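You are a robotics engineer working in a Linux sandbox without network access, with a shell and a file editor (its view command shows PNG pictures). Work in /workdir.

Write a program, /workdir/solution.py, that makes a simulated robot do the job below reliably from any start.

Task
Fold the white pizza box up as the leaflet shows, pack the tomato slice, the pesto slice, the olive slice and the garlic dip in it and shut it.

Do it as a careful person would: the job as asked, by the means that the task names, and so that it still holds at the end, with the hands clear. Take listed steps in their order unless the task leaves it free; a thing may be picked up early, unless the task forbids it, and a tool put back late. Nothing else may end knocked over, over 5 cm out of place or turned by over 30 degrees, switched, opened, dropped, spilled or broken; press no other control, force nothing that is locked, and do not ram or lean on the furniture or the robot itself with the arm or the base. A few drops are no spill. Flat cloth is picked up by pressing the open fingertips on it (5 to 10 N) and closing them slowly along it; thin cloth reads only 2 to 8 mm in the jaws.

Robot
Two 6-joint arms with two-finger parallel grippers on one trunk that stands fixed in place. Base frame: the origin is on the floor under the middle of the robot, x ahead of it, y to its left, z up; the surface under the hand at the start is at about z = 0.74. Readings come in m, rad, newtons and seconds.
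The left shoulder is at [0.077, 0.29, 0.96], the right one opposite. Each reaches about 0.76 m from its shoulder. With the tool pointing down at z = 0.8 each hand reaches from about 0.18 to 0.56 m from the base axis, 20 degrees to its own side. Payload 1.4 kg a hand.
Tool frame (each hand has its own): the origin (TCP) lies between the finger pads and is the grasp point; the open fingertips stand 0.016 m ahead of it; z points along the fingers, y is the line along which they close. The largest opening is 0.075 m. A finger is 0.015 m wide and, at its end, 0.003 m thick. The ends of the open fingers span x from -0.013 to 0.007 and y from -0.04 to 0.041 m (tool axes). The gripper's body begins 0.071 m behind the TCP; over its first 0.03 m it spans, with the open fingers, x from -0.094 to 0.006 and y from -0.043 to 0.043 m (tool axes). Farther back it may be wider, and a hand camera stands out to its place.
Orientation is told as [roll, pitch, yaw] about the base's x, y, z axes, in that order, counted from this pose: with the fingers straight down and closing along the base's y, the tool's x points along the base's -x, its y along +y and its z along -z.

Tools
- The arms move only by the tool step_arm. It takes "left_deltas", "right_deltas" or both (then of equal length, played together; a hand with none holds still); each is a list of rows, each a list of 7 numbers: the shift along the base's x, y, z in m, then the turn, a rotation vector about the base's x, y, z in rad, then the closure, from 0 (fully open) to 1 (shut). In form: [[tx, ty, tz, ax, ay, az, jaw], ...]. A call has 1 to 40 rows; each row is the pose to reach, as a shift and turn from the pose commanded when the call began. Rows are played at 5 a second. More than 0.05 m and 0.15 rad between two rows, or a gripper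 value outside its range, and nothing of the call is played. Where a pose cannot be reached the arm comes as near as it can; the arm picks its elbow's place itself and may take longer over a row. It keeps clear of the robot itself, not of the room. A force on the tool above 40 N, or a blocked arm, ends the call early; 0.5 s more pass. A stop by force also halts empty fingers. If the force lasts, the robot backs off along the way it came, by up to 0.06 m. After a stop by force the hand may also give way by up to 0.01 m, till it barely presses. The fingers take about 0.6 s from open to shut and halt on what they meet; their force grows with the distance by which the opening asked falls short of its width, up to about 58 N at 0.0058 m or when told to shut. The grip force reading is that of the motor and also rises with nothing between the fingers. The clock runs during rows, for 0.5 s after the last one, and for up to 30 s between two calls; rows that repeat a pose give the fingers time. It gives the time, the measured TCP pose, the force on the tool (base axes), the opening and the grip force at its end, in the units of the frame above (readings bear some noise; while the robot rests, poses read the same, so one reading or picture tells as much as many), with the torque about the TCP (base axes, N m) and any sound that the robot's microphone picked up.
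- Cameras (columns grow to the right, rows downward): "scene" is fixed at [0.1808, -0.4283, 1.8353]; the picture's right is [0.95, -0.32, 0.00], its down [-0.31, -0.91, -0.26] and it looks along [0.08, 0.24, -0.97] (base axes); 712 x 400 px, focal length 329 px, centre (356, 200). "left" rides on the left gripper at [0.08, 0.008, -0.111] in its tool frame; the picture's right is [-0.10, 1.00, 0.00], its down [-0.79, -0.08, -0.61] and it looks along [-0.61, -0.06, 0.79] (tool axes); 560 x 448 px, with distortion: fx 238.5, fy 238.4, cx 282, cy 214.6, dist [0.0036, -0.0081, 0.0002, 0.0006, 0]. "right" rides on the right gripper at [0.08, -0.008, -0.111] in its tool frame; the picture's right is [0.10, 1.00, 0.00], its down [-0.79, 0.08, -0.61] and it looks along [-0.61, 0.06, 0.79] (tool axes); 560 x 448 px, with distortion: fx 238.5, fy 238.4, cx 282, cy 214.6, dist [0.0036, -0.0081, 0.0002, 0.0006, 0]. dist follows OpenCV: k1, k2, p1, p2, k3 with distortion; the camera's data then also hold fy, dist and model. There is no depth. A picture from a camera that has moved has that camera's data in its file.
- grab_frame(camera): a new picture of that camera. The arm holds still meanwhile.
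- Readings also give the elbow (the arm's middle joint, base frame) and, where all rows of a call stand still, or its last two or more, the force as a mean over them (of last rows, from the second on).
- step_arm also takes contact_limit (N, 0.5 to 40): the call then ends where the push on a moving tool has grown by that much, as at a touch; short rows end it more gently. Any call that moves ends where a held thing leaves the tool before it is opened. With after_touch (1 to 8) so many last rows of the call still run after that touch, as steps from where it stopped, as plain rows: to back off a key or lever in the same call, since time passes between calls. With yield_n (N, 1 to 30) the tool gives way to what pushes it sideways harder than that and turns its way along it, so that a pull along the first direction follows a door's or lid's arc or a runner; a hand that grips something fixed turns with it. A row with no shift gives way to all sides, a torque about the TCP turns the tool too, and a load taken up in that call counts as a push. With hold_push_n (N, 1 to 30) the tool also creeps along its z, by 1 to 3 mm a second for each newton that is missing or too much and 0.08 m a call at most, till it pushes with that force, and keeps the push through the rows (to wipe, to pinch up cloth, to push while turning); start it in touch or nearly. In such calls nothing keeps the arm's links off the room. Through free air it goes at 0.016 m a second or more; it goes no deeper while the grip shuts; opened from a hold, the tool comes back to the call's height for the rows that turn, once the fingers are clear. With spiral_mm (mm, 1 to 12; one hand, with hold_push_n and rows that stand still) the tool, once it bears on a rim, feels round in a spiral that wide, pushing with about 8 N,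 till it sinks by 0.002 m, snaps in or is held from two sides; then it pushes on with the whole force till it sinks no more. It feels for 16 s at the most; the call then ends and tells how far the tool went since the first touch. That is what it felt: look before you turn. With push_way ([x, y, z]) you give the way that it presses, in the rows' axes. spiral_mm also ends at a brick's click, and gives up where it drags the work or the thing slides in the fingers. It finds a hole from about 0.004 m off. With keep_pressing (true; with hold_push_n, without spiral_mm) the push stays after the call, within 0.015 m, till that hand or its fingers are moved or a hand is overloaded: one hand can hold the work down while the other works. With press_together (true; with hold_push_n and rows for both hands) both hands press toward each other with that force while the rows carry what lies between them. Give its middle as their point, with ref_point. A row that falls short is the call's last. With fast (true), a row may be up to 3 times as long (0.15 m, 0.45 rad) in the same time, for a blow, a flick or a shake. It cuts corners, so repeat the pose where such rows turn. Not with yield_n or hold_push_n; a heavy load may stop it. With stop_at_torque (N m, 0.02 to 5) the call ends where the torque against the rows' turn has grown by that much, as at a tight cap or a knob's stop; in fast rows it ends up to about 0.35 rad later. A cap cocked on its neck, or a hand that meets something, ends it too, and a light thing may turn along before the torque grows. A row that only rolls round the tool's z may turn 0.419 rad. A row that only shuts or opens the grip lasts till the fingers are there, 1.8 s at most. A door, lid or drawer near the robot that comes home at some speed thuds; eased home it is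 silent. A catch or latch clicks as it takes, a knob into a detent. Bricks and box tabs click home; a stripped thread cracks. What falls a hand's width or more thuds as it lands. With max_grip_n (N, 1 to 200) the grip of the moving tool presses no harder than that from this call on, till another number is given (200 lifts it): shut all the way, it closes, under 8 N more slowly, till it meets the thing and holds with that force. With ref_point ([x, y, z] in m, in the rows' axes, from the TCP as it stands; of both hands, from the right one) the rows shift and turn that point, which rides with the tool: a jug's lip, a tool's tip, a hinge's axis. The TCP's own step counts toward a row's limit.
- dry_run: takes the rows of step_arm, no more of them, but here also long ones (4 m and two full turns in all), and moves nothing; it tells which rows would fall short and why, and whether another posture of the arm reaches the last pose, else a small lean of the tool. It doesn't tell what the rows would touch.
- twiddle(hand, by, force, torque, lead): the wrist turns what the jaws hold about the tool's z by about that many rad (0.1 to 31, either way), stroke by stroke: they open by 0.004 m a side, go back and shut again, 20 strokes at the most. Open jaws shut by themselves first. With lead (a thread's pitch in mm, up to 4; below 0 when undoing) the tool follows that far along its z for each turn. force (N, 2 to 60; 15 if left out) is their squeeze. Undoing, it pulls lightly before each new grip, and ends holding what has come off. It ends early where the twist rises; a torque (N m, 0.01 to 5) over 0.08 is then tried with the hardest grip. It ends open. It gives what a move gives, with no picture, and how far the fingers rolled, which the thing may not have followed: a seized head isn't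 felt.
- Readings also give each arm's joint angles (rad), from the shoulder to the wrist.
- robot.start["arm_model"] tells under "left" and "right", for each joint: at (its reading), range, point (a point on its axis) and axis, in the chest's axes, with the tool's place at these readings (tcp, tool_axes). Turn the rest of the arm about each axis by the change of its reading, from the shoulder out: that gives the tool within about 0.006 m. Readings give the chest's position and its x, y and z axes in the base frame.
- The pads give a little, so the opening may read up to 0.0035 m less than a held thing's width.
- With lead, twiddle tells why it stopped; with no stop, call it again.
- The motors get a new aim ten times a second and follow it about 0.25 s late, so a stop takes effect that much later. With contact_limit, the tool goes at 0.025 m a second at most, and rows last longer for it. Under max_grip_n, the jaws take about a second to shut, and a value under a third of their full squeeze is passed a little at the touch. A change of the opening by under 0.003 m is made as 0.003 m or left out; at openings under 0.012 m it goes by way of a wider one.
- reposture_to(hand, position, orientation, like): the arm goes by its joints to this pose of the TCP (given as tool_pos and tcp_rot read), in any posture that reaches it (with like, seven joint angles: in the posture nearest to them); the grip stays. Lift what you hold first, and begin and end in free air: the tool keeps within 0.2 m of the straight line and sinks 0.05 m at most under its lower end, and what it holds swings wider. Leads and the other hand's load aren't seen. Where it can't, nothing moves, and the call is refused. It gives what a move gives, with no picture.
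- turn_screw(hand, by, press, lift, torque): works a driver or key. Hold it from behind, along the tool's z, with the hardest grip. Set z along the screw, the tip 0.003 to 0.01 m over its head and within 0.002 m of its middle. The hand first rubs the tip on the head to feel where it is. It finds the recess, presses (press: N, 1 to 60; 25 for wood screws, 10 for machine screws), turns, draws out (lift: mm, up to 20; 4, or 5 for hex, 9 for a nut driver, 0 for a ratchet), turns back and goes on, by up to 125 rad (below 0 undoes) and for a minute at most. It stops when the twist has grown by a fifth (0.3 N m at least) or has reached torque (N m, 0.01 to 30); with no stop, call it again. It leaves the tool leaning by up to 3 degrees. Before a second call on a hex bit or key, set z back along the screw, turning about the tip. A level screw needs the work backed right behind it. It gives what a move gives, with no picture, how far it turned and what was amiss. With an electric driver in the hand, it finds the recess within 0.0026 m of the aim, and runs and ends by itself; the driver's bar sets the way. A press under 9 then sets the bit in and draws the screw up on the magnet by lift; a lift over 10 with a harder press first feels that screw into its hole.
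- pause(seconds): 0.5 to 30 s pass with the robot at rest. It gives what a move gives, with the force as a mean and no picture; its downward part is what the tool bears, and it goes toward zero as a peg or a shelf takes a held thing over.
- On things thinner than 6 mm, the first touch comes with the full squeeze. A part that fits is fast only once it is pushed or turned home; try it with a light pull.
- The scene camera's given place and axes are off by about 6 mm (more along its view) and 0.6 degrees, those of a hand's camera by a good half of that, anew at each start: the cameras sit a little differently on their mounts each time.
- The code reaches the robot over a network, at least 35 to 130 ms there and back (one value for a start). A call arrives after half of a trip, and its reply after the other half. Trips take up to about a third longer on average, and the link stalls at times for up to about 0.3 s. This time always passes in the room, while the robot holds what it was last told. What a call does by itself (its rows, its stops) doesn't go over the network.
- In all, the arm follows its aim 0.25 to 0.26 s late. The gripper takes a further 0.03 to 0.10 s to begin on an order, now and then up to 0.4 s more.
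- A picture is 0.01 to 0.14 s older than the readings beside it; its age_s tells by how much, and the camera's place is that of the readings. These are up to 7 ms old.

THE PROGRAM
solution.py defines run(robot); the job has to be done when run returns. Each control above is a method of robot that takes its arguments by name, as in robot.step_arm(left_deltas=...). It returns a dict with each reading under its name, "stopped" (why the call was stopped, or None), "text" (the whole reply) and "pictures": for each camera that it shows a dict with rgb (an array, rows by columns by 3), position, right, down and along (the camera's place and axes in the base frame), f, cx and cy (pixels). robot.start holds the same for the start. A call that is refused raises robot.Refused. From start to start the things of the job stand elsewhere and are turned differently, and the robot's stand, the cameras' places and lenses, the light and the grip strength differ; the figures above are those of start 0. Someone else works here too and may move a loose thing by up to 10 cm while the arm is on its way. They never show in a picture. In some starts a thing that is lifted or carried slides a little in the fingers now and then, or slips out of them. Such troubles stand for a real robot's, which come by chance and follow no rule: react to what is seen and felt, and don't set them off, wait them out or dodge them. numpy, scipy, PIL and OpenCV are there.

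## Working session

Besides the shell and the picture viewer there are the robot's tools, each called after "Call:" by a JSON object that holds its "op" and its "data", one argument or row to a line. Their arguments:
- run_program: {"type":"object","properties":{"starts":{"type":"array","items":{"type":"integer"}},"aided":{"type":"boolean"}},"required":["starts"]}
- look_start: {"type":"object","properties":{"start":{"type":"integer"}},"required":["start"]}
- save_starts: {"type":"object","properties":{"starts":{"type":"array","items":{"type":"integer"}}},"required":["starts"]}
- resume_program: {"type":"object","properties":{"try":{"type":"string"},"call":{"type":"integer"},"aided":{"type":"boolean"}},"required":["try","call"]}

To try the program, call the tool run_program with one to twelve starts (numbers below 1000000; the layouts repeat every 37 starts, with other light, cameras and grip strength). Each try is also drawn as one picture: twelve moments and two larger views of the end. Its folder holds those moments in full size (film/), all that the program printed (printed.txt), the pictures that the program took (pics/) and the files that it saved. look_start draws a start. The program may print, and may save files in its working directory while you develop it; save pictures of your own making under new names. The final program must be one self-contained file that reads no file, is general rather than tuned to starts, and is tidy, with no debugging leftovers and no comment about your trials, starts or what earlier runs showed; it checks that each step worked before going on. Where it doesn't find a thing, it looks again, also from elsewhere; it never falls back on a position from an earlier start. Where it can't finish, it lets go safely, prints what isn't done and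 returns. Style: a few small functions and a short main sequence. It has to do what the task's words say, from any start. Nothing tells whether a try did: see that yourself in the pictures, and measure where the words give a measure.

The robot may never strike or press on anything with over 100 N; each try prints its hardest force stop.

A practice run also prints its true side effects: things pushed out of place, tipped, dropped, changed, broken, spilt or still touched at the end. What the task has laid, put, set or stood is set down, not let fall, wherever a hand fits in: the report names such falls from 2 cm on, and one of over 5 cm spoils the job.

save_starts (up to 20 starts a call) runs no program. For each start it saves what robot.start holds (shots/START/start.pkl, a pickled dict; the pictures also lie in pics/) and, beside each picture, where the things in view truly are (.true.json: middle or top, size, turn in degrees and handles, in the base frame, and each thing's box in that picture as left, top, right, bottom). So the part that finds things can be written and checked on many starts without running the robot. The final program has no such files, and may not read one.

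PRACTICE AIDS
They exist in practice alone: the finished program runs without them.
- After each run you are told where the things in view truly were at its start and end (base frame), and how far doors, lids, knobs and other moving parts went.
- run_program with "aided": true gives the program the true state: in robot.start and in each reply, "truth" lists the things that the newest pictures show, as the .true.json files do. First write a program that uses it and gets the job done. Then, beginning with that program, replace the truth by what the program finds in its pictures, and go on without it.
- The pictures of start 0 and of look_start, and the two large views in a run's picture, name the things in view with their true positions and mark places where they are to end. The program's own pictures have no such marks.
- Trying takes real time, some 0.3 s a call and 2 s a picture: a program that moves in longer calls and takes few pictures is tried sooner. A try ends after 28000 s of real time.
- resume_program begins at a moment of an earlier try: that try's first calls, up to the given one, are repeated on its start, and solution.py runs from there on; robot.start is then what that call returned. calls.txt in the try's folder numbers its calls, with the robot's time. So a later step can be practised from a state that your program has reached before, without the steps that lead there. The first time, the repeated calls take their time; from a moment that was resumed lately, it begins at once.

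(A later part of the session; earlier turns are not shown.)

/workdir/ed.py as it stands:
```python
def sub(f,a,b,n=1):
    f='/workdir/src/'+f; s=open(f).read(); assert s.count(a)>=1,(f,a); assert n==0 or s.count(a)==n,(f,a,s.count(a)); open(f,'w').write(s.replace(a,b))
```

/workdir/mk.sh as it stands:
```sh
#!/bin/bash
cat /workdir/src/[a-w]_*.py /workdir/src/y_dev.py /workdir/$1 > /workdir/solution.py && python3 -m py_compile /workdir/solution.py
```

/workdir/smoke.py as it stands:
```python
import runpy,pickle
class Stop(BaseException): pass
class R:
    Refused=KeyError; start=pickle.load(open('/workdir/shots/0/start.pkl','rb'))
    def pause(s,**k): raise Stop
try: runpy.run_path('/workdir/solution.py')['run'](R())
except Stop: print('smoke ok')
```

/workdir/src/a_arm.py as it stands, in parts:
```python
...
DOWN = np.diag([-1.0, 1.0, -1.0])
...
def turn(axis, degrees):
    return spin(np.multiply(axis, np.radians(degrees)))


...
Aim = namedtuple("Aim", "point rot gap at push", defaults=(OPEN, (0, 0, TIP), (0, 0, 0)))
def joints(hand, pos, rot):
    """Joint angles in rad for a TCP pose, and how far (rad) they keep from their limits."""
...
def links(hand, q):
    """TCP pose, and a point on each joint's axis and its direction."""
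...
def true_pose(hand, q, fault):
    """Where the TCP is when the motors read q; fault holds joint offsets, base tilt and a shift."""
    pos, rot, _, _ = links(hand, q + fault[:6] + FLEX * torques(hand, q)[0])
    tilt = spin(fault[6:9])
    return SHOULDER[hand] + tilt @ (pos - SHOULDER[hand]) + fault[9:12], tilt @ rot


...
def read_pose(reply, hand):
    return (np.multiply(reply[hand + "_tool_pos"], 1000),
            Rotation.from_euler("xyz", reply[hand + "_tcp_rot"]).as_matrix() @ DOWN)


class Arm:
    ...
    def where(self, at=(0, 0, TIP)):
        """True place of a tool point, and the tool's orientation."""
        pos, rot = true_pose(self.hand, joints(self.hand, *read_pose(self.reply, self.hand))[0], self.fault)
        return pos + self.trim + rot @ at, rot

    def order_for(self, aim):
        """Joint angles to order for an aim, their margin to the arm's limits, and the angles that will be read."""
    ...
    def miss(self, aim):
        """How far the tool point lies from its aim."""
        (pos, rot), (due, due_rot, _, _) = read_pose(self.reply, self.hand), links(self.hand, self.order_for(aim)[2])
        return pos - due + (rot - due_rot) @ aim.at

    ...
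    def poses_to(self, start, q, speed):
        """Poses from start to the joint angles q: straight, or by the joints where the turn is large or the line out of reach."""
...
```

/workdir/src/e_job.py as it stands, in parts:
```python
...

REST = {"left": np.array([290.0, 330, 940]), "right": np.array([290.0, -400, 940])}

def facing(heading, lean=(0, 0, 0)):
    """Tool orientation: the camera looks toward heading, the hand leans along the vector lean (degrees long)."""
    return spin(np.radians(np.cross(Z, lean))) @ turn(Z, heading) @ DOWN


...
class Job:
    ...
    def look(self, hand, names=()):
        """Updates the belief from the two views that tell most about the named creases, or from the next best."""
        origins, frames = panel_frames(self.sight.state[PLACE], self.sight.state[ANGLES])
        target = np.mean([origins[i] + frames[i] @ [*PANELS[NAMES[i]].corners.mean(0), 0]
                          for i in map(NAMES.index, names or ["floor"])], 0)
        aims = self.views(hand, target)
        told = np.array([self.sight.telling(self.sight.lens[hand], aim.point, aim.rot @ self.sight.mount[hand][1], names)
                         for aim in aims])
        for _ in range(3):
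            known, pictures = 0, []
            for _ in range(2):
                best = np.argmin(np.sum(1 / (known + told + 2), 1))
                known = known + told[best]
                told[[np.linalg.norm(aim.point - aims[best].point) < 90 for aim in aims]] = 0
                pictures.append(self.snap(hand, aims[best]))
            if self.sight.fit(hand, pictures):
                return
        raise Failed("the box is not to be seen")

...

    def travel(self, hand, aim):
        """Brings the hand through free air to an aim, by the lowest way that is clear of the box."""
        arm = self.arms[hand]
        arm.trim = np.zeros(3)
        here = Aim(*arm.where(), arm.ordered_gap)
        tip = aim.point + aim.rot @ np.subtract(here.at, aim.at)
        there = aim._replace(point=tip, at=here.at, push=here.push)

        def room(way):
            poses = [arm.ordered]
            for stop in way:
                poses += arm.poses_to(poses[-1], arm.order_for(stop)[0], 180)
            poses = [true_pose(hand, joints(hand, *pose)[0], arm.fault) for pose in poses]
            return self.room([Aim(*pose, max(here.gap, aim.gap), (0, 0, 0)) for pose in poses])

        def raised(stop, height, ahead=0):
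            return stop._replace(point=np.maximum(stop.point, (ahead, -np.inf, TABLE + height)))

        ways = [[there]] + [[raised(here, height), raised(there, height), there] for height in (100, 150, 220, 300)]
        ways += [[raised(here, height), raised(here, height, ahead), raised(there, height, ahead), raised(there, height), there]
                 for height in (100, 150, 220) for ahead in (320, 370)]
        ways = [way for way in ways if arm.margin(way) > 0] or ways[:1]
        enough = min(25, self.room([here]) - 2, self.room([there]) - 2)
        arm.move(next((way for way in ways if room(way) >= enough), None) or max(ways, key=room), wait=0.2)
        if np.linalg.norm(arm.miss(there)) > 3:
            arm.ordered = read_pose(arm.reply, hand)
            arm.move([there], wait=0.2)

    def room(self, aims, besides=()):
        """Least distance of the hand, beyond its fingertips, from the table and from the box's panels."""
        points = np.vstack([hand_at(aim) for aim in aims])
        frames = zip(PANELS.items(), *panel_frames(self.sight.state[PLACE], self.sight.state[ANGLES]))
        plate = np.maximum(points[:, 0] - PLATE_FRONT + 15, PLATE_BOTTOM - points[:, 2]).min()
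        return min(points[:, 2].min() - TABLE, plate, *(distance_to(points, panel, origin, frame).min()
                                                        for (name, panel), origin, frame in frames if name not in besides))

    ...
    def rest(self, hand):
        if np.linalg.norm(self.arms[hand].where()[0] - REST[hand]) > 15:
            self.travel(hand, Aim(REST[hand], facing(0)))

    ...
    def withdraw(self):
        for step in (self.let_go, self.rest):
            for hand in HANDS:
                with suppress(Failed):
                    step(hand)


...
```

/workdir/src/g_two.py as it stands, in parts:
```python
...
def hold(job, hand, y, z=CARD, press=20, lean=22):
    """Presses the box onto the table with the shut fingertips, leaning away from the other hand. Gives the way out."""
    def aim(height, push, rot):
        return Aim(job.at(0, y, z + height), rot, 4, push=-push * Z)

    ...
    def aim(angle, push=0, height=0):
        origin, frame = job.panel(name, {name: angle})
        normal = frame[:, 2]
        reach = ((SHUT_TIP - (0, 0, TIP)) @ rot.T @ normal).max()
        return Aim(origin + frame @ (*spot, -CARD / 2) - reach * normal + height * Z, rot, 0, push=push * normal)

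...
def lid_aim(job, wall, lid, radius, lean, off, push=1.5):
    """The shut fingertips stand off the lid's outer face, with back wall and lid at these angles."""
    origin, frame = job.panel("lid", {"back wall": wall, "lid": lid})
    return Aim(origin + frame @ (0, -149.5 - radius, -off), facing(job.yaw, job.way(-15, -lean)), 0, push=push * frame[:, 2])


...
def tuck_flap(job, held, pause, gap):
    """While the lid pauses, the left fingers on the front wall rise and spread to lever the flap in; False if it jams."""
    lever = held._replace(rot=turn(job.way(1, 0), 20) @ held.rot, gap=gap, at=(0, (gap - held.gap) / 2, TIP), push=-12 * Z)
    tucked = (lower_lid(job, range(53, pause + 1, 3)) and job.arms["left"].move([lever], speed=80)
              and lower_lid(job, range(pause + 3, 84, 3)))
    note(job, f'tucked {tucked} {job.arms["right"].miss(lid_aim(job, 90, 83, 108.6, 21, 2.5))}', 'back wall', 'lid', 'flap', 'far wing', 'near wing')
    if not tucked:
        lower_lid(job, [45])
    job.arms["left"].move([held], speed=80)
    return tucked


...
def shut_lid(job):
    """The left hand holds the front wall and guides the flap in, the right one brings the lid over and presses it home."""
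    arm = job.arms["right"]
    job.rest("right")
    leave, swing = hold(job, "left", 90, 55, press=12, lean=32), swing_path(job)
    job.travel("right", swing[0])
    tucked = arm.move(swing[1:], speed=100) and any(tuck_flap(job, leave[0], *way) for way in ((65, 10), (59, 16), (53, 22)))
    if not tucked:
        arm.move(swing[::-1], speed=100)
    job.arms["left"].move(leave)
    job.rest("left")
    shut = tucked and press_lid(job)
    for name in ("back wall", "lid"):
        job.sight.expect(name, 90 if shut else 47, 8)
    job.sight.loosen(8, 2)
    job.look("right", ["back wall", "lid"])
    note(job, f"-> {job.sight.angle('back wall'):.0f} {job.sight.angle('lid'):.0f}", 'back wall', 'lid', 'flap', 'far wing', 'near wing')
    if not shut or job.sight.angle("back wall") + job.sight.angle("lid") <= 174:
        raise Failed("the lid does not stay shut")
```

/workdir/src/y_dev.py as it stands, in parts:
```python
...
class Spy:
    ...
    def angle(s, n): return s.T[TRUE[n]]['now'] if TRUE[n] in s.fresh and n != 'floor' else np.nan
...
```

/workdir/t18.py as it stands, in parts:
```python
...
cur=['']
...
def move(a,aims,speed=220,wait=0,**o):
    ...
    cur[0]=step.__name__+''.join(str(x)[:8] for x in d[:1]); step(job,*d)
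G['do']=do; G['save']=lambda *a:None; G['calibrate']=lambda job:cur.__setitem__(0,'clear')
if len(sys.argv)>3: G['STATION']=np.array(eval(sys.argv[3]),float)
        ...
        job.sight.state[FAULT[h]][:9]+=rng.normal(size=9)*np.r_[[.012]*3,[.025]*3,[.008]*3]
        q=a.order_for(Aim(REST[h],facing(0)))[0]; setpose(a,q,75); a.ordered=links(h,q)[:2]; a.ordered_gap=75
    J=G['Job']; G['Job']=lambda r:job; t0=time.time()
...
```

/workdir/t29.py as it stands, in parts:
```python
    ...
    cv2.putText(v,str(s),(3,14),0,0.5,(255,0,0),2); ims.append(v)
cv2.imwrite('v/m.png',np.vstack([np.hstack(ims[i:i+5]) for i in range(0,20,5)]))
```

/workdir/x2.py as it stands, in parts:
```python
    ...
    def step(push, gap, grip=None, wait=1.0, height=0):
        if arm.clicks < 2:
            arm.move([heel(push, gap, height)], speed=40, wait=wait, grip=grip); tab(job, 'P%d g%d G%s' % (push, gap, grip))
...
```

```bash
cd /workdir; cat > e1.py <<'EOF'
from ed import sub
sub('e_job.py','''    def travel(self, hand, aim):
        """Brings the hand through free air to an aim, by the lowest way that is clear of the box."""
        arm = self.arms[hand]
        arm.trim = np.zeros(3)
        here''','''    def way_to(self, hand, aim):
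        """The lowest way to an aim that is well clear of the box, else the clearest; and whether it leaves room."""
        arm = self.arms[hand]
        arm.trim = np.zeros(3)
        here''')
sub('e_job.py','for height in (100, 150, 220, 300)]','for height in (100, 150, 220, 260, 300)]')
sub('e_job.py','''        arm.move(next((way for way in ways if room(way) >= enough), None) or max(ways, key=room), wait=0.2)
        if np.linalg.norm(arm.miss(there)) > 3:
            arm.ordered = read_pose(arm.reply, hand)
            arm.move([there], wait=0.2)
''','''        way = next((way for way in ways if room(way) >= enough), None) or max(ways, key=room)
        return way, room(way) >= min(enough, 15)

    def travel(self, hand, aim):
        """Brings the hand through free air to an aim."""
        arm, way = self.arms[hand], self.way_to(hand, aim)[0]
        arm.move(way, wait=0.2)
        if np.linalg.norm(arm.miss(way[-1])) > 3:
            arm.ordered = read_pose(arm.reply, hand)
            arm.move(way[-1:], wait=0.2)
''')
sub('e_job.py','''                best = np.argmin(np.sum(1 / (known + told + 2), 1))
''','''                ranks = np.argsort(np.sum(1 / (known + told + 2), 1))
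                best = next((i for i in ranks if self.way_to(hand, aims[i])[1]), ranks[0])
''')
sub('g_two.py','range(pause + 3, 84, 3)','range(pause + 3, 81, 3)')
sub('g_two.py','lid_aim(job, 90, 83, 108.6, 21, 2.5)','lid_aim(job, 90, 80, 111, 21, 2.5)')
sub('g_two.py','((65, 10), (59, 16), (53, 22))','((65, 8), (62, 13), (59, 4))')
sub('g_two.py','hold(job, "left", 90, 55, press=12, lean=32)','hold(job, "left", 90.5, 55, press=12, lean=32)')
sub('g_two.py','turn(job.way(1, 0), 20) @ held.rot','turn(job.way(1, 0), 19) @ held.rot')
EOF
python3 e1.py
cat > t31.py <<'EOF'
import sys,time
sys.argv=['t18.py','range(0,20,3)']
s=open('t18.py').read()
s=s.replace("G['do']=do;","""_w=G['Job'].way_to
def way_to(job,h,a):
    t=time.time(); r=_w(job,h,a); f=sys._getframe(1)
    if not r[1]:
        k=(cur[0],h,f.f_code.co_name,f.f_back.f_code.co_name,f.f_back.f_back.f_code.co_name); UN.setdefault(k,[]).append(time.time()-t)
    return r
UN={}
G['Job'].way_to=way_to
G['do']=do;""")
exec(s)
for k,v in UN.items(): print(k,len(v),'%.1fs'%sum(v))
EOF
python3 t31.py 2>&1 | tail -40
```

```text
0 shut_lid 25s; 3 shut_lid 22s; 6 shut_lid 22s; 9 shut_lid 22s; 12 shut_lid 22s; 15 shut_lid 22s; 18 shut_lid 23s; 
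fold_front_earfar apart 30 fold_ear<fold_front_ear:1143 box [381. -85.   4.] tip [56. 64. 35.] q [-39.  47.  87.  25. -24.  46.]
fold_front_earnear apart 10 fold_ear<fold_front_ear:1143 box [386. -87.   3.] tip [-56.  64.  35.] q [-49.  33. 112.  13. -22.  37.]
roll_front ml 4 press_tabs<roll_front:1240 box [392. -91.  -1.] tip [55. 92. 63.] q [-38.  73.  45.  86. -15. -37.]
fold_back_ears apart 25 fold_ear<fold_back_ears:1145 box [391. -94.   1.] tip [ 57. -65.  36.] q [ 13.  40. 100.  35.  30. -78.]
shut_lid apart 18 <genexpr><lower_lid:1310 box [380. -93.  -1.] tip [ 0. 12. 76.] q [ 26.  24. 118.  16.  12.  28.]
```

```bash
cd /workdir; cat > t32.py <<'EOF'
import sys,time
sys.argv=['t18.py','range(0,20,5)']
s=open('t18.py').read()
s=s.replace("G['do']=do;","""_w=G['Job'].way_to
def way_to(job,h,a):
    t=time.time(); r=_w(job,h,a); f=sys._getframe(1)
    if not r[1]:
        k=(cur[0],h,f.f_code.co_name,f.f_back.f_code.co_name,f.f_back.f_back.f_code.co_name); UN.setdefault(k,[]).append(time.time()-t)
    return r
UN={}
G['Job'].way_to=way_to
_do=do
def do(job,step,*d):
    if step.__name__!='shut_lid': return _do(job,step,*d)
    T=G['tuck_flap']; G['tuck_flap']=lambda *a:False
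    try: _do(job,step)
    except G['Failed'] as e: print(e)
    G['tuck_flap']=T; cur[0]='mishap'; job.withdraw(); job.look('right'); cur[0]='again'; step(job)
G['do']=do;""")
exec(s)
for k,v in UN.items(): print(k,len(v),'%.1fs'%sum(v))
EOF
python3 t32.py 2>&1 | tail -20; ./mk.sh x7.py
```

```text
the lid does not stay shut
0 again 28s; the lid does not stay shut
5 again 27s; the lid does not stay shut
10 again 26s; the lid does not stay shut
15 again 26s; 
fold_front_earnear apart 19 fold_ear<fold_front_ear:1145 box [386. -92.   4.] tip [-56.  64.  35.] q [-47.  33. 111.  11. -18.  36.]
roll_front ml 5 press_tabs<roll_front:1227 box [389. -94.  -0.] tip [55. 93. 70.] q [-38.  71.  44.  85. -16. -35.]
mishap mr 7 travel<snap:859 box [387. -93.   5.] tip [-17.  33. 220.] q [ 50.  32.  68.  82. -15. -73.]
again mr 1 travel<rest:859 box [382. -86.  -1.] tip [-21.  31. 220.] q [ 52.  33.  68.  88. -13. -70.]
again pathr 2 travel<rest:859 box [382. -86.  -1.] tip [ -86. -316.  220.] q [-19.   6. 101.  78.   0. -18.]
again apart 33 <genexpr><lower_lid:1310 box [382. -86.  -1.] tip [ 0. 12. 76.] q [ 28.  24. 117.  21.  12.  32.]
('mishap', 'right', '<genexpr>', 'look', 'do') 12 5.4s
('mishap', 'right', 'travel', 'snap', 'look') 4 1.8s
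('again', 'right', 'travel', 'rest', 'shut_lid') 4 1.8s
```

Call:
{"op": "resume_program", "data": {
  "try": "081_start49",
  "call": 575,
  "aided": true
}}

```text
start 49: the program crashed; ended at 1708 s after 109 calls; force stops 0; side effects: order slice3 broken; slice box flap is still touched; picture: runs/085_start49/film.png
truly, at the start (base frame, m): white pizza box middle [0.491, -0.165, 0.741], turned 173.0 degrees; tomato slice middle [0.349, 0.11, 0.749], turned 122.0 degrees; white pizza box inside top [0.491, -0.167, 0.743], turned 173.0 degrees; pesto slice middle [0.313, 0.307, 0.749], turned 21.0 degrees; olive slice middle [0.508, 0.21, 0.749], turned 3.0 degrees; garlic dip middle [0.507, 0.345, 0.751], turned 65.0 degrees; white pizza box right side middle [0.374, -0.152, 0.741], turned to 0.0 degrees (shut 90.0, open 0.0); white pizza box right front ear middle [0.388, -0.03, 0.741], turned to -0.0 degrees (shut 90.0, open 0.0); white pizza box right back ear middle [0.36, -0.274, 0.741], turned to 0.0 degrees (shut 90.0, open 0.0); white pizza box front wall middle [0.506, -0.043, 0.741], turned to -0.0 degrees (shut 90.0, open 0.0); white pizza box wall top middle [0.509, -0.013, 0.741], turned to -0.0 degrees (shut 90.0, open 0.0); white pizza box inner wall middle [0.512, 0.016, 0.741], turned to -0.0 degrees (shut 90.0, open 0.0); white pizza box back wall middle [0.477, -0.288, 0.741], turned to -0.0 degrees (shut 90.0, open 0.0); white pizza box right lid wing middle [0.356, -0.396, 0.741], turned to 0.0 degrees (shut 90.0, open 0.0); white pizza box left side middle [0.609, -0.179, 0.741], turned to 0.0 degrees (shut 90.0, open 0.0); white pizza box left front ear middle [0.623, -0.057, 0.741], turned to -0.0 degrees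 (shut 90.0, open 0.0)
truly, at the end (base frame, m): white pizza box middle [0.379, 0.05, 0.741], turned -171.0 degrees; tomato slice middle [0.43, 0.034, 0.751], turned 12.0 degrees; white pizza box inside top [0.38, 0.049, 0.743], turned -171.0 degrees; pesto slice middle [0.326, 0.022, 0.752], turned 10.0 degrees; olive slice middle [0.371, 0.068, 0.749], turned 12.0 degrees; garlic dip middle [0.389, -0.018, 0.754], turned 43.0 degrees; white pizza box lid middle [0.391, -0.023, 0.868], turned to 57.8 degrees (shut 90.0, open 0.0); white pizza box right lid wing middle [0.3, -0.017, 0.86], turned to 85.0 degrees (shut 90.0, open 0.0); white pizza box right back ear middle [0.332, -0.052, 0.769], turned to 89.8 degrees (shut 90.0, open 0.0); white pizza box back wall middle [0.397, -0.057, 0.765], turned to 62.9 degrees (shut 90.0, open 0.0); white pizza box lid flap middle [0.38, 0.044, 0.938], turned to 80.3 degrees (shut 90.0, open 0.0); white pizza box left lid wing middle [0.475, 0.011, 0.86], turned to 85.5 degrees (shut 90.0, open 0.0); white pizza box left back ear middle [0.456, -0.031, 0.769], turned to 90.4 degrees (shut 90.0, open 0.0); white pizza box right side middle [0.288, 0.036, 0.768], turned to 88.9 degrees (shut 90.0, open 0.0); white pizza box left side middle [0.47, 0.065, 0.768], turned to 88.9 degrees (shut 90.0, open 0.0); white pizza box wall top middle [0.364, 0.143, 0.795], turned to 81.2 degrees (shut 90.0, open 0.0)
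truly, parts that move: white pizza box right side turns from 90 (shut) to 0 (open) degrees: 0 at the start, 0 to 89 on the way, 88.9 at the end; white pizza box right front ear turns from 90 (shut) to 0 (open) degrees: -0 at the start, -0 to 90.8 on the way, 89.6 at the end; white pizza box right back ear turns from 90 (shut) to 0 (open) degrees: 0 at the start, 0 to 98.2 on the way, 89.8 at the end; white pizza box front wall turns from 90 (shut) to 0 (open) degrees: -0 at the start, -0 to 90.5 on the way, 89.5 at the end; white pizza box wall top turns from 90 (shut) to 0 (open) degrees: -0 at the start, -0 to 82.8 on the way, 81.2 at the end; white pizza box inner wall turns from 90 (shut) to 0 (open) degrees: -0 at the start, -0 to 97.8 on the way, 97.8 at the end; white pizza box back wall turns from 90 (shut) to 0 (open) degrees: -0 at the start, -0 to 76.5 on the way, 62.9 at the end; white pizza box right lid wing turns from 90 (shut) to 0 (open) degrees: 0 at the start, 0 to 88.1 on the way, 85 at the end
hold 2.4 [ 0.3 -1.1  0.9] 
TRY 1 nolever False: nan 69 78 Ynan znan b-95,0 m12 F26 | back: nan 55 78 Ynan znan b-95,0  F-1 | 
TRY 2 tucked False [ 0.8  4.6 15.1] | nan 78 105 88 88 g0/42 F1,0,5 box393,-95,1 

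TRY 3 tucked False [-0.3  4.5 14.4] | nan 78 91 88 88 g0/42 F0,0,3 box393,-97,1 
-> 43 50 | 49 44 80 88 88 g75/0 F1,-1,0 box393,-98,1 
MISHAP the lid does not stay shut | g75/0 F1,-1,0 box393,-98,1 
{see 630 l 83/205 [-2.3  4.   0.7] lid 30+19 flap 65+15} hold 4.3 [2.1 0.1 0.9] 
TRY 4 nolever True: 41 42 nan Ynan znan b-99,0 m2 F1 | back: nan 42 80 Ynan znan b-99,0  F0 | 
TRY 5 tucked True [-2.1 -0.4 -0. ] | 41 42 nan nan nan g0/37 F0,0,1 box393,-99,1 
push [-17.6 -20.6 -13.9] | 41 nan nan nan 88 g0/37 F-1,-1,0 box393,-99,1 
-> 40 44 | 41 42 80 88 88 g73/0 F1,-2,1 box393,-99,1 
MISHAP the lid does not stay shut | g73/0 F1,-2,1 box393,-99,1 
   seek right 10/433 -> 31/269 [-37.6 109.7   5.5]
{see 675 r 10/433 [  45.6 -115.9  -10.7] back wall 68-28 lid 56-12}    seek right 11/377 -> 11/109 [22.  87.1  3.9]
{see 680 r 11/377 [  10.6 -143.9   -6.7] back wall 63-23 lid 58-14}    seek right 13/361 -> 48/181 [-4.8 81.4  5.9]
{see 684 r 13/361 [  10.6 -143.9   -6.7] back wall 63-23 lid 58-14} Traceback (most recent call last):
  File "solution.py", line 1628, in do
    step(job, *details)
    ~~~~^^^^^^^^^^^^^^^
  File "solution.py", line 1353, in shut_lid
    raise Failed("the lid does not stay shut")
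<run_path>.Failed: the lid does not stay shut

During handling of the above exception, another exception occurred:

Traceback (most recent call last):
  File "solution.py", line 1744, in run
    do(job, shut_lid); job.withdraw(); tab(job, 'end')
    ~~^^^^^^^^^^^^^^^
  File "solution.py", line 1637, in do
    job.look("right")
    ~~~~~~~~^^^^^^^^^
  File "solution.py", line 820, in look
    raise Failed("the box is not to be seen")
<run_path>.Failed: the box is not to be seen
```

```bash
cd /workdir; cat > e1.py <<'EOF'
from ed import sub
s=open('src/e_job.py').read()
i,j=s.index('    def way_to'),s.index('    def room(self, aims')
s=s[:i]+'''    def way_to(self, hand, aim, start=None):
        """The lowest way to an aim that is well clear of the box, else the clearest; and whether it leaves room."""
        arm = self.arms[hand]
        arm.trim = np.zeros(3)
        here = start or Aim(*arm.where(), arm.ordered_gap)
        tip = aim.point + aim.rot @ np.subtract(here.at, aim.at)
        there = aim._replace(point=tip, at=here.at, push=here.push)

        def room(way):
            poses = [links(hand, arm.order_for(here)[0])[:2]]
            for stop in way:
                poses += arm.poses_to(poses[-1], arm.order_for(stop)[0], 180)
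            poses = [true_pose(hand, joints(hand, *pose)[0], arm.fault) for pose in poses]
            return self.room([Aim(*pose, max(here.gap, aim.gap), (0, 0, 0)) for pose in poses])

'''+s[s.index('        def raised(stop'):]
open('src/e_job.py','w').write(s)
sub('e_job.py','''                best = next((i for i in ranks if self.way_to(hand, aims[i])[1]), ranks[0])
''','''                best = next((i for i in ranks if all(self.way_to(hand, aims[i], start)[1] for start in (None, REST[hand]))), ranks[0])
''')
sub('e_job.py','''REST = {"left": np.array([290.0, 330, 940]), "right": np.array([290.0, -400, 940])}''','''REST = {"left": Aim(np.array([290.0, 330, 940]), DOWN), "right": Aim(np.array([290.0, -400, 940]), DOWN)}''')
sub('e_job.py','''where()[0] - REST[hand]) > 15:
            self.travel(hand, Aim(REST[hand], facing(0)))''','''where()[0] - REST[hand].point) > 15:
            self.travel(hand, REST[hand])''')
sub('e_job.py','''        """Updates the belief from the two views that tell most about the named creases, or from the next best."""''','''        """Updates the belief from the two views with a free way there and back that tell most about the named creases."""''')
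EOF
python3 e1.py; grep -n "REST" src/*.py; sed -i "s/a.order_for(Aim(REST\[h\],facing(0)))/a.order_for(G['REST'][h])/" t18.py; python3 t32.py 2>&1 | tail -20; ./mk.sh x7.py
```

```text
src/d_find.py:7:    shown = (cv2.remap(shot["clear"], pixels, None, cv2.INTER_NEAREST) > 0) & ((grid - eye) @ axes[:, 2] > 40)
src/e_job.py:5:REST = {"left": Aim(np.array([290.0, 330, 940]), DOWN), "right": Aim(np.array([290.0, -400, 940]), DOWN)}
src/e_job.py:84:                best = next((i for i in ranks if all(self.way_to(hand, aims[i], start)[1] for start in (None, REST[hand]))), ranks[0])
src/e_job.py:151:        if np.linalg.norm(self.arms[hand].where()[0] - REST[hand].point) > 15:
src/e_job.py:152:            self.travel(hand, REST[hand])
  File "<string>", line 49, in do
  File "<string>", line 1619, in bring_box
  File "<string>", line 1091, in drag
  File "<string>", line 814, in look
  File "<string>", line 814, in <genexpr>
  File "<string>", line 814, in <genexpr>
TypeError: way_to() takes 3 positional arguments but 4 were given

10 bring 0s; ng>", line 77, in <module>
  File "<string>", line 1646, in run
  File "<string>", line 62, in do
  File "<string>", line 49, in do
  File "<string>", line 1619, in bring_box
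  File "<string>", line 1091, in drag
  File "<string>", line 814, in look
  File "<string>", line 814, in <genexpr>
  File "<string>", line 814, in <genexpr>
TypeError: way_to() takes 3 positional arguments but 4 were given

15 bring 1s; 
```

```bash
cd /workdir; sed -i 's/def way_to(job,h,a):/def way_to(job,h,a,st=None):/; s/r=_w(job,h,a);/r=_w(job,h,a,st);/' t31.py t32.py; python3 t32.py 2>&1 | tail -20; python3 t31.py | tail
```

```text
the lid does not stay shut
0 again 33s; the lid does not stay shut
5 again 32s; the lid does not stay shut
10 again 30s; the lid does not stay shut
15 again 29s; 
fold_front_earnear apart 19 fold_ear<fold_front_ear:1145 box [386. -92.   4.] tip [-56.  64.  35.] q [-47.  33. 111.  11. -18.  36.]
roll_front ml 5 press_tabs<roll_front:1227 box [389. -94.  -0.] tip [55. 93. 70.] q [-38.  71.  44.  85. -16. -35.]
mishap mr 7 travel<snap:859 box [387. -93.   5.] tip [-17.  33. 220.] q [ 50.  32.  68.  82. -15. -73.]
again mr 1 travel<rest:859 box [382. -86.  -1.] tip [-21.  31. 220.] q [ 52.  33.  68.  88. -13. -70.]
again pathr 2 travel<rest:859 box [382. -86.  -1.] tip [ -86. -316.  220.] q [-19.   6. 101.  78.   0. -18.]
again apart 33 <genexpr><lower_lid:1310 box [382. -86.  -1.] tip [ 0. 12. 76.] q [ 28.  24. 117.  21.  12.  32.]
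('mishap', 'right', '<genexpr>', '<genexpr>', 'look') 24 10.9s
('mishap', 'right', 'travel', 'snap', 'look') 4 1.8s
('again', 'right', 'travel', 'rest', 'shut_lid') 4 1.8s
0 shut_lid 27s; 3 shut_lid 20s; 6 shut_lid 20s; 9 shut_lid 20s; 12 shut_lid 21s; 15 shut_lid 21s; 18 shut_lid 21s; 
fold_front_earfar apart 30 fold_ear<fold_front_ear:1143 box [381. -85.   4.] tip [56. 64. 35.] q [-39.  47.  87.  25. -24.  46.]
fold_front_earnear apart 10 fold_ear<fold_front_ear:1143 box [386. -87.   3.] tip [-56.  64.  35.] q [-49.  33. 112.  13. -22.  37.]
roll_front ml 4 press_tabs<roll_front:1240 box [392. -91.  -1.] tip [55. 92. 63.] q [-38.  73.  45.  86. -15. -37.]
fold_back_ears apart 25 fold_ear<fold_back_ears:1145 box [391. -94.   1.] tip [ 57. -65.  36.] q [ 13.  40. 100.  35.  30. -78.]
shut_lid apart 18 <genexpr><lower_lid:1310 box [380. -93.  -1.] tip [ 0. 12. 76.] q [ 26.  24. 118.  16.  12.  28.]
```

```bash
cd /workdir; python3 - <<'EOF'
from ed import sub
sub('m_main.py','''            job.look("right")
''','''            job.look("left" if job.sight.angle("lid") > 20 else "right")           # a standing lid bars the right hand's way
''')
EOF
sed -i "s/job.withdraw(); job.look('right'); cur\[0\]='again'/job.withdraw(); job.look('left'); job.rest('left'); cur[0]='again'/" t32.py; python3 t32.py 2>&1 | tail -20; ./mk.sh x7.py
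```

```text
the lid does not stay shut
0 again 24s; the lid does not stay shut
5 again 24s; the lid does not stay shut
10 again 22s; the lid does not stay shut
15 again 22s; 
fold_front_earnear apart 19 fold_ear<fold_front_ear:1145 box [386. -92.   4.] tip [-56.  64.  35.] q [-47.  33. 111.  11. -18.  36.]
roll_front ml 5 press_tabs<roll_front:1227 box [389. -94.  -0.] tip [55. 93. 70.] q [-38.  71.  44.  85. -16. -35.]
again apart 33 <genexpr><lower_lid:1310 box [382. -86.  -1.] tip [ 0. 12. 76.] q [ 28.  24. 117.  21.  12.  32.]
```

Call:
{"op": "resume_program", "data": {
  "try": "081_start49",
  "call": 575,
  "aided": true
}}

```text
start 49: the program ran to its end; ended at 1669 s after 96 calls; force stops 0; side effects: order slice3 broken; picture: runs/086_start49/film.png
truly, at the start (base frame, m): white pizza box middle [0.491, -0.165, 0.741], turned 173.0 degrees; tomato slice middle [0.349, 0.11, 0.749], turned 122.0 degrees; white pizza box inside top [0.491, -0.167, 0.743], turned 173.0 degrees; pesto slice middle [0.313, 0.307, 0.749], turned 21.0 degrees; olive slice middle [0.508, 0.21, 0.749], turned 3.0 degrees; garlic dip middle [0.507, 0.345, 0.751], turned 65.0 degrees; white pizza box right side middle [0.374, -0.152, 0.741], turned to 0.0 degrees (shut 90.0, open 0.0); white pizza box right front ear middle [0.388, -0.03, 0.741], turned to -0.0 degrees (shut 90.0, open 0.0); white pizza box right back ear middle [0.36, -0.274, 0.741], turned to 0.0 degrees (shut 90.0, open 0.0); white pizza box front wall middle [0.506, -0.043, 0.741], turned to -0.0 degrees (shut 90.0, open 0.0); white pizza box wall top middle [0.509, -0.013, 0.741], turned to -0.0 degrees (shut 90.0, open 0.0); white pizza box inner wall middle [0.512, 0.016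, 0.741], turned to -0.0 degrees (shut 90.0, open 0.0); white pizza box back wall middle [0.477, -0.288, 0.741], turned to -0.0 degrees (shut 90.0, open 0.0); white pizza box right lid wing middle [0.356, -0.396, 0.741], turned to 0.0 degrees (shut 90.0, open 0.0); white pizza box left side middle [0.609, -0.179, 0.741], turned to 0.0 degrees (shut 90.0, open 0.0); white pizza box left front ear middle [0.623, -0.057, 0.741], turned to -0.0 degrees (shut 90.0, open 0.0)
truly, at the end (base frame, m): white pizza box middle [0.393, -0.096, 0.741], turned -179.0 degrees; tomato slice middle [0.441, -0.119, 0.751], turned 4.0 degrees; white pizza box inside top [0.393, -0.098, 0.743], turned -179.0 degrees; pesto slice middle [0.336, -0.116, 0.752], turned 2.0 degrees; olive slice middle [0.387, -0.078, 0.749], turned 3.0 degrees; garlic dip middle [0.393, -0.165, 0.754], turned 35.0 degrees; white pizza box right back ear middle [0.333, -0.191, 0.768], turned to 89.5 degrees (shut 90.0, open 0.0); white pizza box back wall middle [0.395, -0.194, 0.768], turned to 87.5 degrees (shut 90.0, open 0.0); white pizza box left back ear middle [0.458, -0.188, 0.768], turned to 89.5 degrees (shut 90.0, open 0.0); white pizza box right lid wing middle [0.305, -0.102, 0.775], turned to 88.1 degrees (shut 90.0, open 0.0); white pizza box lid middle [0.393, -0.104, 0.796], turned to 91.6 degrees (shut 90.0, open 0.0); white pizza box right side middle [0.301, -0.099, 0.768], turned to 89.5 degrees (shut 90.0, open 0.0); white pizza box wall top middle [0.391, -0.003, 0.795], turned to 81.6 degrees (shut 90.0, open 0.0); white pizza box right front ear middle [0.328, -0.005, 0.768], turned to 89.6 degrees (shut 90.0, open 0.0); white pizza box front wall middle [0.391, 0.0, 0.768], turned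 to 89.5 degrees (shut 90.0, open 0.0); white pizza box inner wall middle [0.391, -0.007, 0.769], turned to 97.5 degrees (shut 90.0, open 0.0)
truly, parts that move: white pizza box right side turns from 90 (shut) to 0 (open) degrees: 0 at the start, 0 to 89.5 on the way, 89.5 at the end; white pizza box right front ear turns from 90 (shut) to 0 (open) degrees: -0 at the start, -0 to 90.8 on the way, 89.6 at the end; white pizza box right back ear turns from 90 (shut) to 0 (open) degrees: 0 at the start, 0 to 89.5 on the way, 89.5 at the end; white pizza box front wall turns from 90 (shut) to 0 (open) degrees: -0 at the start, -0 to 90.5 on the way, 89.5 at the end; white pizza box wall top turns from 90 (shut) to 0 (open) degrees: -0 at the start, -0 to 82.8 on the way, 81.6 at the end; white pizza box inner wall turns from 90 (shut) to 0 (open) degrees: -0 at the start, -0 to 97.5 on the way, 97.5 at the end; white pizza box back wall turns from 90 (shut) to 0 (open) degrees: -0 at the start, -0 to 87.5 on the way, 87.5 at the end; white pizza box right lid wing turns from 90 (shut) to 0 (open) degrees: 0 at the start, 0 to 88.1 on the way, 88.1 at the end
======================================================================================================================================================================================================================================================================================================================================================================================================================================================================================================================================================================================================================================================================================================================================================================================================================================================================================================================================================================================================================================================================================================================================================================================================================================================================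=============================================================================================================================================================================================================================================================================================================================================================================================================================================================================================================================================================================================================================================================================================================================================================================================================================================================================================================================================================================================================================================================================================================================================================================================================================================================================================================================
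```

```bash
cd /workdir; grep -v '^====' runs/086_start49/printed.txt | cut -c1-200; ./mk.sh x0.py; python3 smoke.py
```

```text
hold 2.6 [ 0.2 -1.1  1. ] 
TRY 1 nolever False: nan 74 72 Ynan znan b-95,0 m11 F25 | back: nan 56 75 Ynan znan b-95,0  F-1 | 
TRY 2 tucked False [ 0.4  5.2 15.3] | nan 78 105 88 88 g0/40 F1,0,5 box393,-95,1 

TRY 3 tucked False [ 0.1  4.1 14.1] | nan 78 90 88 88 g0/40 F1,1,3 box393,-96,1 
-> 43 50 | 49 45 80 88 88 g75/0 F1,-2,0 box393,-96,1 
MISHAP the lid does not stay shut | g75/0 F1,-2,0 box393,-96,1 
hold 4.4 [-1.5 -1.5  1.2] 
TRY 4 nolever False: nan 74 76 Ynan znan b-96,0 m13 F26 | back: nan 57 80 Ynan znan b-96,0  F0 | 
TRY 5 tucked True [-0.3  8.3  9.7] | nan 79 104 88 88 g0/42 F-2,-2,13 box393,-96,1 
push [-0.3 -5.8 -2.8] | nan 92 89 88 88 g0/41 F2,-1,16 box393,-96,1 
{see 669 r 186/449 [-6.8 -5.2  0.8] back wall 88+36 lid 92-33} -> 123 59 | 88 92 88 88 88 g75/0 F1,1,0 box393,-96,1 
== shut_lid call 669 t 1658
end: 88 92 nan Ynan znan b-96,0  F-1 | =================================================================================================================================================================
smoke ok
```

Call:
{"op": "run_program", "data": {
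  "starts": [74,79,82,83,87,89,92,93,77,86,91,78],
  "aided": true
}}

```text
start 74: the program ran to its end; ended at 1636 s after 612 calls; force stops 0; side effects: none; picture: runs/087_start74/film.png
truly, at the start (base frame, m): white pizza box middle [0.356, -0.254, 0.741], turned 155.0 degrees; tomato slice middle [0.229, 0.033, 0.749], turned -2.0 degrees; white pizza box inside top [0.355, -0.255, 0.743], turned 155.0 degrees; pesto slice middle [0.22, 0.25, 0.749], turned 89.0 degrees; olive slice middle [0.483, 0.071, 0.749], turned -144.0 degrees; garlic dip middle [0.345, 0.232, 0.751], turned -24.0 degrees; white pizza box right side middle [0.249, -0.205, 0.741], turned to 0.0 degrees (shut 90.0, open 0.0); white pizza box front wall middle [0.407, -0.142, 0.741], turned to -0.0 degrees (shut 90.0, open 0.0); white pizza box right front ear middle [0.3, -0.093, 0.741], turned to -0.0 degrees (shut 90.0, open 0.0); white pizza box wall top middle [0.42, -0.115, 0.741], turned to -0.0 degrees (shut 90.0, open 0.0); white pizza box back wall middle [0.304, -0.366, 0.741], turned to -0.0 degrees (shut 90.0, open 0.0); white pizza box left side middle [0.463, -0.303, 0.741], turned to 0.0 degrees (shut 90.0, open 0.0); white pizza box inner wall middle [0.432, -0.088, 0.741], turned to -0.0 degrees (shut 90.0, open 0.0); white pizza box right back ear middle [0.197, -0.316, 0.741], turned to 0.0 degrees (shut 90.0, open 0.0); white pizza box left front ear middle [0.514, -0.192, 0.741], turned to -0.0 degrees (shut 90.0, open 0.0); white pizza box left back ear middle [0.412, -0.415, 0.741], turned to 0.0 degrees (shut 90.0, open 0.0)
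truly, at the end (base frame, m): white pizza box middle [0.391, -0.086, 0.741], turned -180.0 degrees; tomato slice middle [0.449, -0.112, 0.752], turned 0.0 degrees; white pizza box inside top [0.391, -0.088, 0.743], turned -180.0 degrees; pesto slice middle [0.338, -0.111, 0.752], turned 0.0 degrees; olive slice middle [0.391, -0.064, 0.752], turned -180.0 degrees; garlic dip middle [0.394, -0.154, 0.754], turned -52.0 degrees; white pizza box right back ear middle [0.33, -0.179, 0.768], turned to 92.3 degrees (shut 90.0, open 0.0); white pizza box back wall middle [0.392, -0.182, 0.768], turned to 90.5 degrees (shut 90.0, open 0.0); white pizza box left back ear middle [0.455, -0.178, 0.768], turned to 92.3 degrees (shut 90.0, open 0.0); white pizza box right lid wing middle [0.304, -0.089, 0.77], turned to 88.0 degrees (shut 90.0, open 0.0); white pizza box right side middle [0.3, -0.087, 0.768], turned to 89.6 degrees (shut 90.0, open 0.0); white pizza box lid middle [0.391, -0.091, 0.791], turned to 91.6 degrees (shut 90.0, open 0.0); white pizza box wall top middle [0.391, 0.007, 0.795], turned to 79.4 degrees (shut 90.0, open 0.0); white pizza box right front ear middle [0.328, 0.007, 0.768], turned to 89.6 degrees (shut 90.0, open 0.0); white pizza box front wall middle [0.391, 0.011, 0.768], turned to 89.6 degrees (shut 90.0, open 0.0); white pizza box inner wall middle [0.391, 0.004, 0.77], turned to 99.7 degrees (shut 90.0, open 0.0)
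truly, parts that move: white pizza box right side turns from 90 (shut) to 0 (open) degrees: 0 at the start, 0 to 146.2 on the way, 89.6 at the end; white pizza box front wall turns from 90 (shut) to 0 (open) degrees: -0 at the start, -0.2 to 90.5 on the way, 89.6 at the end; white pizza box right front ear turns from 90 (shut) to 0 (open) degrees: -0 at the start, -23 to 145.5 on the way, 89.6 at the end; white pizza box wall top turns from 90 (shut) to 0 (open) degrees: -0 at the start, -0.1 to 80.7 on the way, 79.4 at the end; white pizza box back wall turns from 90 (shut) to 0 (open) degrees: -0 at the start, -0.4 to 90.5 on the way, 90.5 at the end; white pizza box left side turns from 90 (shut) to 0 (open) degrees: 0 at the start, 0 to 145.7 on the way, 89.6 at the end; white pizza box inner wall turns from 90 (shut) to 0 (open) degrees: -0 at the start, -0 to 110.5 on the way, 99.7 at the end; white pizza box right back ear turns from 90 (shut) to 0 (open) degrees: 0 at the start, -23.3 to 145.7 on the way, 92.3 at the end
==========================================================================================================================================================================================================================================================================================================================================================================================================================================================================================================================================================================================================================================================================================================================================================================================================================================================================================================================================================================================================================================================================================================================================================================================================================================================================================================================================================================================================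=========================================================================================================================================================================================================================================================================================================================================================================================================================================================================================================================================================================================================================================================================================================================================================================================================================================================================================================================================================================================================================================================================================================================================================================================

start 79: the program ran to its end; ended at 1523 s after 601 calls; force stops 1, the hardest at 40 N; side effects: none; picture: runs/087_start79/film.png
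truly, at the start (base frame, m): white pizza box middle [0.479, -0.048, 0.741], turned 172.0 degrees; tomato slice middle [0.455, 0.277, 0.749], turned 131.0 degrees; white pizza box inside top [0.479, -0.049, 0.743], turned 172.0 degrees; pesto slice middle [0.382, 0.406, 0.749], turned 118.0 degrees; olive slice middle [0.624, 0.31, 0.749], turned 163.0 degrees; garlic dip middle [0.567, 0.19, 0.751], turned -88.0 degrees; white pizza box right side middle [0.362, -0.03, 0.741], turned to 0.0 degrees (shut 90.0, open 0.0); white pizza box right back ear middle [0.344, -0.152, 0.741], turned to 0.0 degrees (shut 90.0, open 0.0); white pizza box right front ear middle [0.38, 0.091, 0.741], turned to -0.0 degrees (shut 90.0, open 0.0); white pizza box back wall middle [0.461, -0.17, 0.741], turned to -0.0 degrees (shut 90.0, open 0.0); white pizza box right lid wing middle [0.337, -0.274, 0.741], turned to 0.0 degrees (shut 90.0, open 0.0); white pizza box front wall middle [0.497, 0.074, 0.741], turned to -0.0 degrees (shut 90.0, open 0.0); white pizza box inner wall middle [0.505, 0.133, 0.741], turned to -0.0 degrees (shut 90.0, open 0.0); white pizza box wall top middle [0.501, 0.104, 0.741], turned to -0.0 degrees (shut 90.0, open 0.0); white pizza box lid middle [0.444, -0.286, 0.741], turned to 0.0 degrees (shut 90.0, open 0.0); white pizza box left side middle [0.596, -0.065, 0.741], turned to 0.0 degrees (shut 90.0, open 0.0)
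truly, at the end (base frame, m): white pizza box middle [0.382, -0.089, 0.741], turned -178.0 degrees; tomato slice middle [0.438, -0.118, 0.752], turned 2.0 degrees; white pizza box inside top [0.382, -0.09, 0.743], turned -178.0 degrees; pesto slice middle [0.327, -0.121, 0.752], turned 2.0 degrees; olive slice middle [0.381, -0.065, 0.752], turned 3.0 degrees; garlic dip middle [0.385, -0.158, 0.754], turned -133.0 degrees; white pizza box right back ear middle [0.323, -0.184, 0.768], turned to 90.8 degrees (shut 90.0, open 0.0); white pizza box back wall middle [0.385, -0.185, 0.768], turned to 90.5 degrees (shut 90.0, open 0.0); white pizza box left back ear middle [0.447, -0.179, 0.768], turned to 90.9 degrees (shut 90.0, open 0.0); white pizza box right lid wing middle [0.295, -0.093, 0.77], turned to 90.4 degrees (shut 90.0, open 0.0); white pizza box right side middle [0.29, -0.092, 0.768], turned to 89.5 degrees (shut 90.0, open 0.0); white pizza box lid middle [0.382, -0.093, 0.791], turned to 91.6 degrees (shut 90.0, open 0.0); white pizza box wall top middle [0.379, 0.005, 0.795], turned to 87.2 degrees (shut 90.0, open 0.0); white pizza box right front ear middle [0.316, 0.002, 0.768], turned to 89.6 degrees (shut 90.0, open 0.0); white pizza box front wall middle [0.378, 0.008, 0.768], turned to 89.5 degrees (shut 90.0, open 0.0); white pizza box inner wall middle [0.379, 0.001, 0.769], turned to 92.0 degrees (shut 90.0, open 0.0)
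truly, parts that move: white pizza box right side turns from 90 (shut) to 0 (open) degrees: 0 at the start, 0 to 143.4 on the way, 89.5 at the end; white pizza box right back ear turns from 90 (shut) to 0 (open) degrees: 0 at the start, -19.8 to 148.2 on the way, 90.8 at the end; white pizza box right front ear turns from 90 (shut) to 0 (open) degrees: -0 at the start, -19.8 to 147.5 on the way, 89.6 at the end; white pizza box back wall turns from 90 (shut) to 0 (open) degrees: -0 at the start, -0.3 to 90.5 on the way, 90.5 at the end; white pizza box right lid wing turns from 90 (shut) to 0 (open) degrees: 0 at the start, 0 to 152.6 on the way, 90.4 at the end; white pizza box front wall turns from 90 (shut) to 0 (open) degrees: -0 at the start, -0.2 to 90.6 on the way, 89.5 at the end; white pizza box inner wall turns from 90 (shut) to 0 (open) degrees: -0 at the start, -0.1 to 124.1 on the way, 92 at the end; white pizza box wall top turns from 90 (shut) to 0 (open) degrees: -0 at the start, -0.1 to 89.4 on the way, 87.2 at the end
===================================================================================================================================================================================================================================================================================================================================================================================================================================================================================================================================================================================================================================================================================================================================================================================================================================================================================================================================================================================================================================================================================================================================================================================================================================================================================================================================================================================================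================================================================================================================================================================================================================================================================================================================================================================================================================================================================================================================================================================================================================================================================================================================================================================================================================================================================================================================================================================================================================================================================================================================================================================================================

start 82: the program ran to its end; ended at 1615 s after 615 calls; force stops 0; side effects: none; picture: runs/087_start82/film.png
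truly, at the start (base frame, m): white pizza box middle [0.399, -0.154, 0.741], turned -171.0 degrees; tomato slice middle [0.366, 0.359, 0.749], turned 42.0 degrees; white pizza box inside top [0.399, -0.156, 0.743], turned -171.0 degrees; pesto slice middle [0.314, 0.172, 0.749], turned 22.0 degrees; olive slice middle [0.557, 0.224, 0.749], turned 63.0 degrees; garlic dip middle [0.426, 0.245, 0.751], turned -50.0 degrees; white pizza box right front ear middle [0.263, -0.052, 0.741], turned to -0.0 degrees (shut 90.0, open 0.0); white pizza box front wall middle [0.38, -0.032, 0.741], turned to -0.0 degrees (shut 90.0, open 0.0); white pizza box wall top middle [0.375, -0.003, 0.741], turned to -0.0 degrees (shut 90.0, open 0.0); white pizza box inner wall middle [0.371, 0.026, 0.741], turned to -0.0 degrees (shut 90.0, open 0.0); white pizza box right side middle [0.282, -0.173, 0.741], turned to 0.0 degrees (shut 90.0, open 0.0); white pizza box left front ear middle [0.497, -0.015, 0.741], turned to -0.0 degrees (shut 90.0, open 0.0); white pizza box right back ear middle [0.302, -0.294, 0.741], turned to 0.0 degrees (shut 90.0, open 0.0); white pizza box left side middle [0.516, -0.136, 0.741], turned to 0.0 degrees (shut 90.0, open 0.0); white pizza box back wall middle [0.418, -0.276, 0.741], turned to -0.0 degrees (shut 90.0, open 0.0); white pizza box left back ear middle [0.535, -0.257, 0.741], turned to 0.0 degrees (shut 90.0, open 0.0)
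truly, at the end (base frame, m): white pizza box middle [0.378, -0.095, 0.741], turned -178.0 degrees; tomato slice middle [0.433, -0.119, 0.752], turned 3.0 degrees; white pizza box inside top [0.378, -0.097, 0.743], turned -178.0 degrees; pesto slice middle [0.324, -0.125, 0.752], turned 2.0 degrees; olive slice middle [0.378, -0.073, 0.752], turned 3.0 degrees; garlic dip middle [0.381, -0.164, 0.754], turned -77.0 degrees; white pizza box right back ear middle [0.319, -0.19, 0.768], turned to 89.5 degrees (shut 90.0, open 0.0); white pizza box back wall middle [0.381, -0.193, 0.768], turned to 87.5 degrees (shut 90.0, open 0.0); white pizza box left back ear middle [0.443, -0.187, 0.768], turned to 89.5 degrees (shut 90.0, open 0.0); white pizza box right lid wing middle [0.29, -0.101, 0.776], turned to 88.0 degrees (shut 90.0, open 0.0); white pizza box lid middle [0.378, -0.102, 0.797], turned to 91.1 degrees (shut 90.0, open 0.0); white pizza box right side middle [0.286, -0.098, 0.768], turned to 89.5 degrees (shut 90.0, open 0.0); white pizza box wall top middle [0.375, -0.002, 0.795], turned to 86.4 degrees (shut 90.0, open 0.0); white pizza box right front ear middle [0.313, -0.004, 0.768], turned to 89.6 degrees (shut 90.0, open 0.0); white pizza box front wall middle [0.375, 0.002, 0.768], turned to 89.5 degrees (shut 90.0, open 0.0); white pizza box inner wall middle [0.375, -0.005, 0.769], turned to 92.9 degrees (shut 90.0, open 0.0)
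truly, parts that move: white pizza box right front ear turns from 90 (shut) to 0 (open) degrees: -0 at the start, -10.1 to 143.2 on the way, 89.6 at the end; white pizza box front wall turns from 90 (shut) to 0 (open) degrees: -0 at the start, -0.1 to 90.6 on the way, 89.5 at the end; white pizza box wall top turns from 90 (shut) to 0 (open) degrees: -0 at the start, -0 to 88.8 on the way, 86.4 at the end; white pizza box inner wall turns from 90 (shut) to 0 (open) degrees: -0 at the start, -0.1 to 122.9 on the way, 92.9 at the end; white pizza box right side turns from 90 (shut) to 0 (open) degrees: 0 at the start, 0 to 140.9 on the way, 89.5 at the end; white pizza box left front ear turns from 90 (shut) to 0 (open) degrees: -0 at the start, -11.4 to 149.2 on the way, 89.6 at the end; white pizza box right back ear turns from 90 (shut) to 0 (open) degrees: 0 at the start, -10.3 to 149.1 on the way, 89.5 at the end; white pizza box left side turns from 90 (shut) to 0 (open) degrees: 0 at the start, 0 to 141.6 on the way, 89.5 at the end
=================================================================================================================================================================================================================================================================================================================================================================================================================================================================================================================================================================================================================================================================================================================================================================================================================================================================================================================================================================================================================================================================================================================================================================================================================================================================================================================================================================================================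==================================================================================================================================================================================================================================================================================================================================================================================================================================================================================================================================================================================================================================================================================================================================================================================================================================================================================================================================================================================================================================================================================================================================================================================================

start 83: the program ran to its end; ended at 1553 s after 622 calls; force stops 0; side effects: none; picture: runs/087_start83/film.png
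truly, at the start (base frame, m): white pizza box middle [0.445, -0.194, 0.741], turned 156.0 degrees; tomato slice middle [0.347, 0.036, 0.749], turned 90.0 degrees; white pizza box inside top [0.444, -0.196, 0.743], turned 156.0 degrees; pesto slice middle [0.417, 0.245, 0.749], turned 101.0 degrees; olive slice middle [0.659, 0.149, 0.749], turned -147.0 degrees; garlic dip middle [0.519, 0.081, 0.751], turned -103.0 degrees; white pizza box right side middle [0.337, -0.147, 0.741], turned to 0.0 degrees (shut 90.0, open 0.0); white pizza box right back ear middle [0.288, -0.259, 0.741], turned to 0.0 degrees (shut 90.0, open 0.0); white pizza box right front ear middle [0.386, -0.035, 0.741], turned to -0.0 degrees (shut 90.0, open 0.0); white pizza box back wall middle [0.395, -0.307, 0.741], turned to -0.0 degrees (shut 90.0, open 0.0); white pizza box front wall middle [0.495, -0.081, 0.741], turned to -0.0 degrees (shut 90.0, open 0.0); white pizza box wall top middle [0.507, -0.054, 0.741], turned to -0.0 degrees (shut 90.0, open 0.0); white pizza box right lid wing middle [0.248, -0.375, 0.741], turned to 0.0 degrees (shut 90.0, open 0.0); white pizza box inner wall middle [0.518, -0.027, 0.741], turned to 0.0 degrees (shut 90.0, open 0.0); white pizza box left side middle [0.553, -0.242, 0.741], turned to 0.0 degrees (shut 90.0, open 0.0); white pizza box lid middle [0.348, -0.415, 0.741], turned to 0.0 degrees (shut 90.0, open 0.0)
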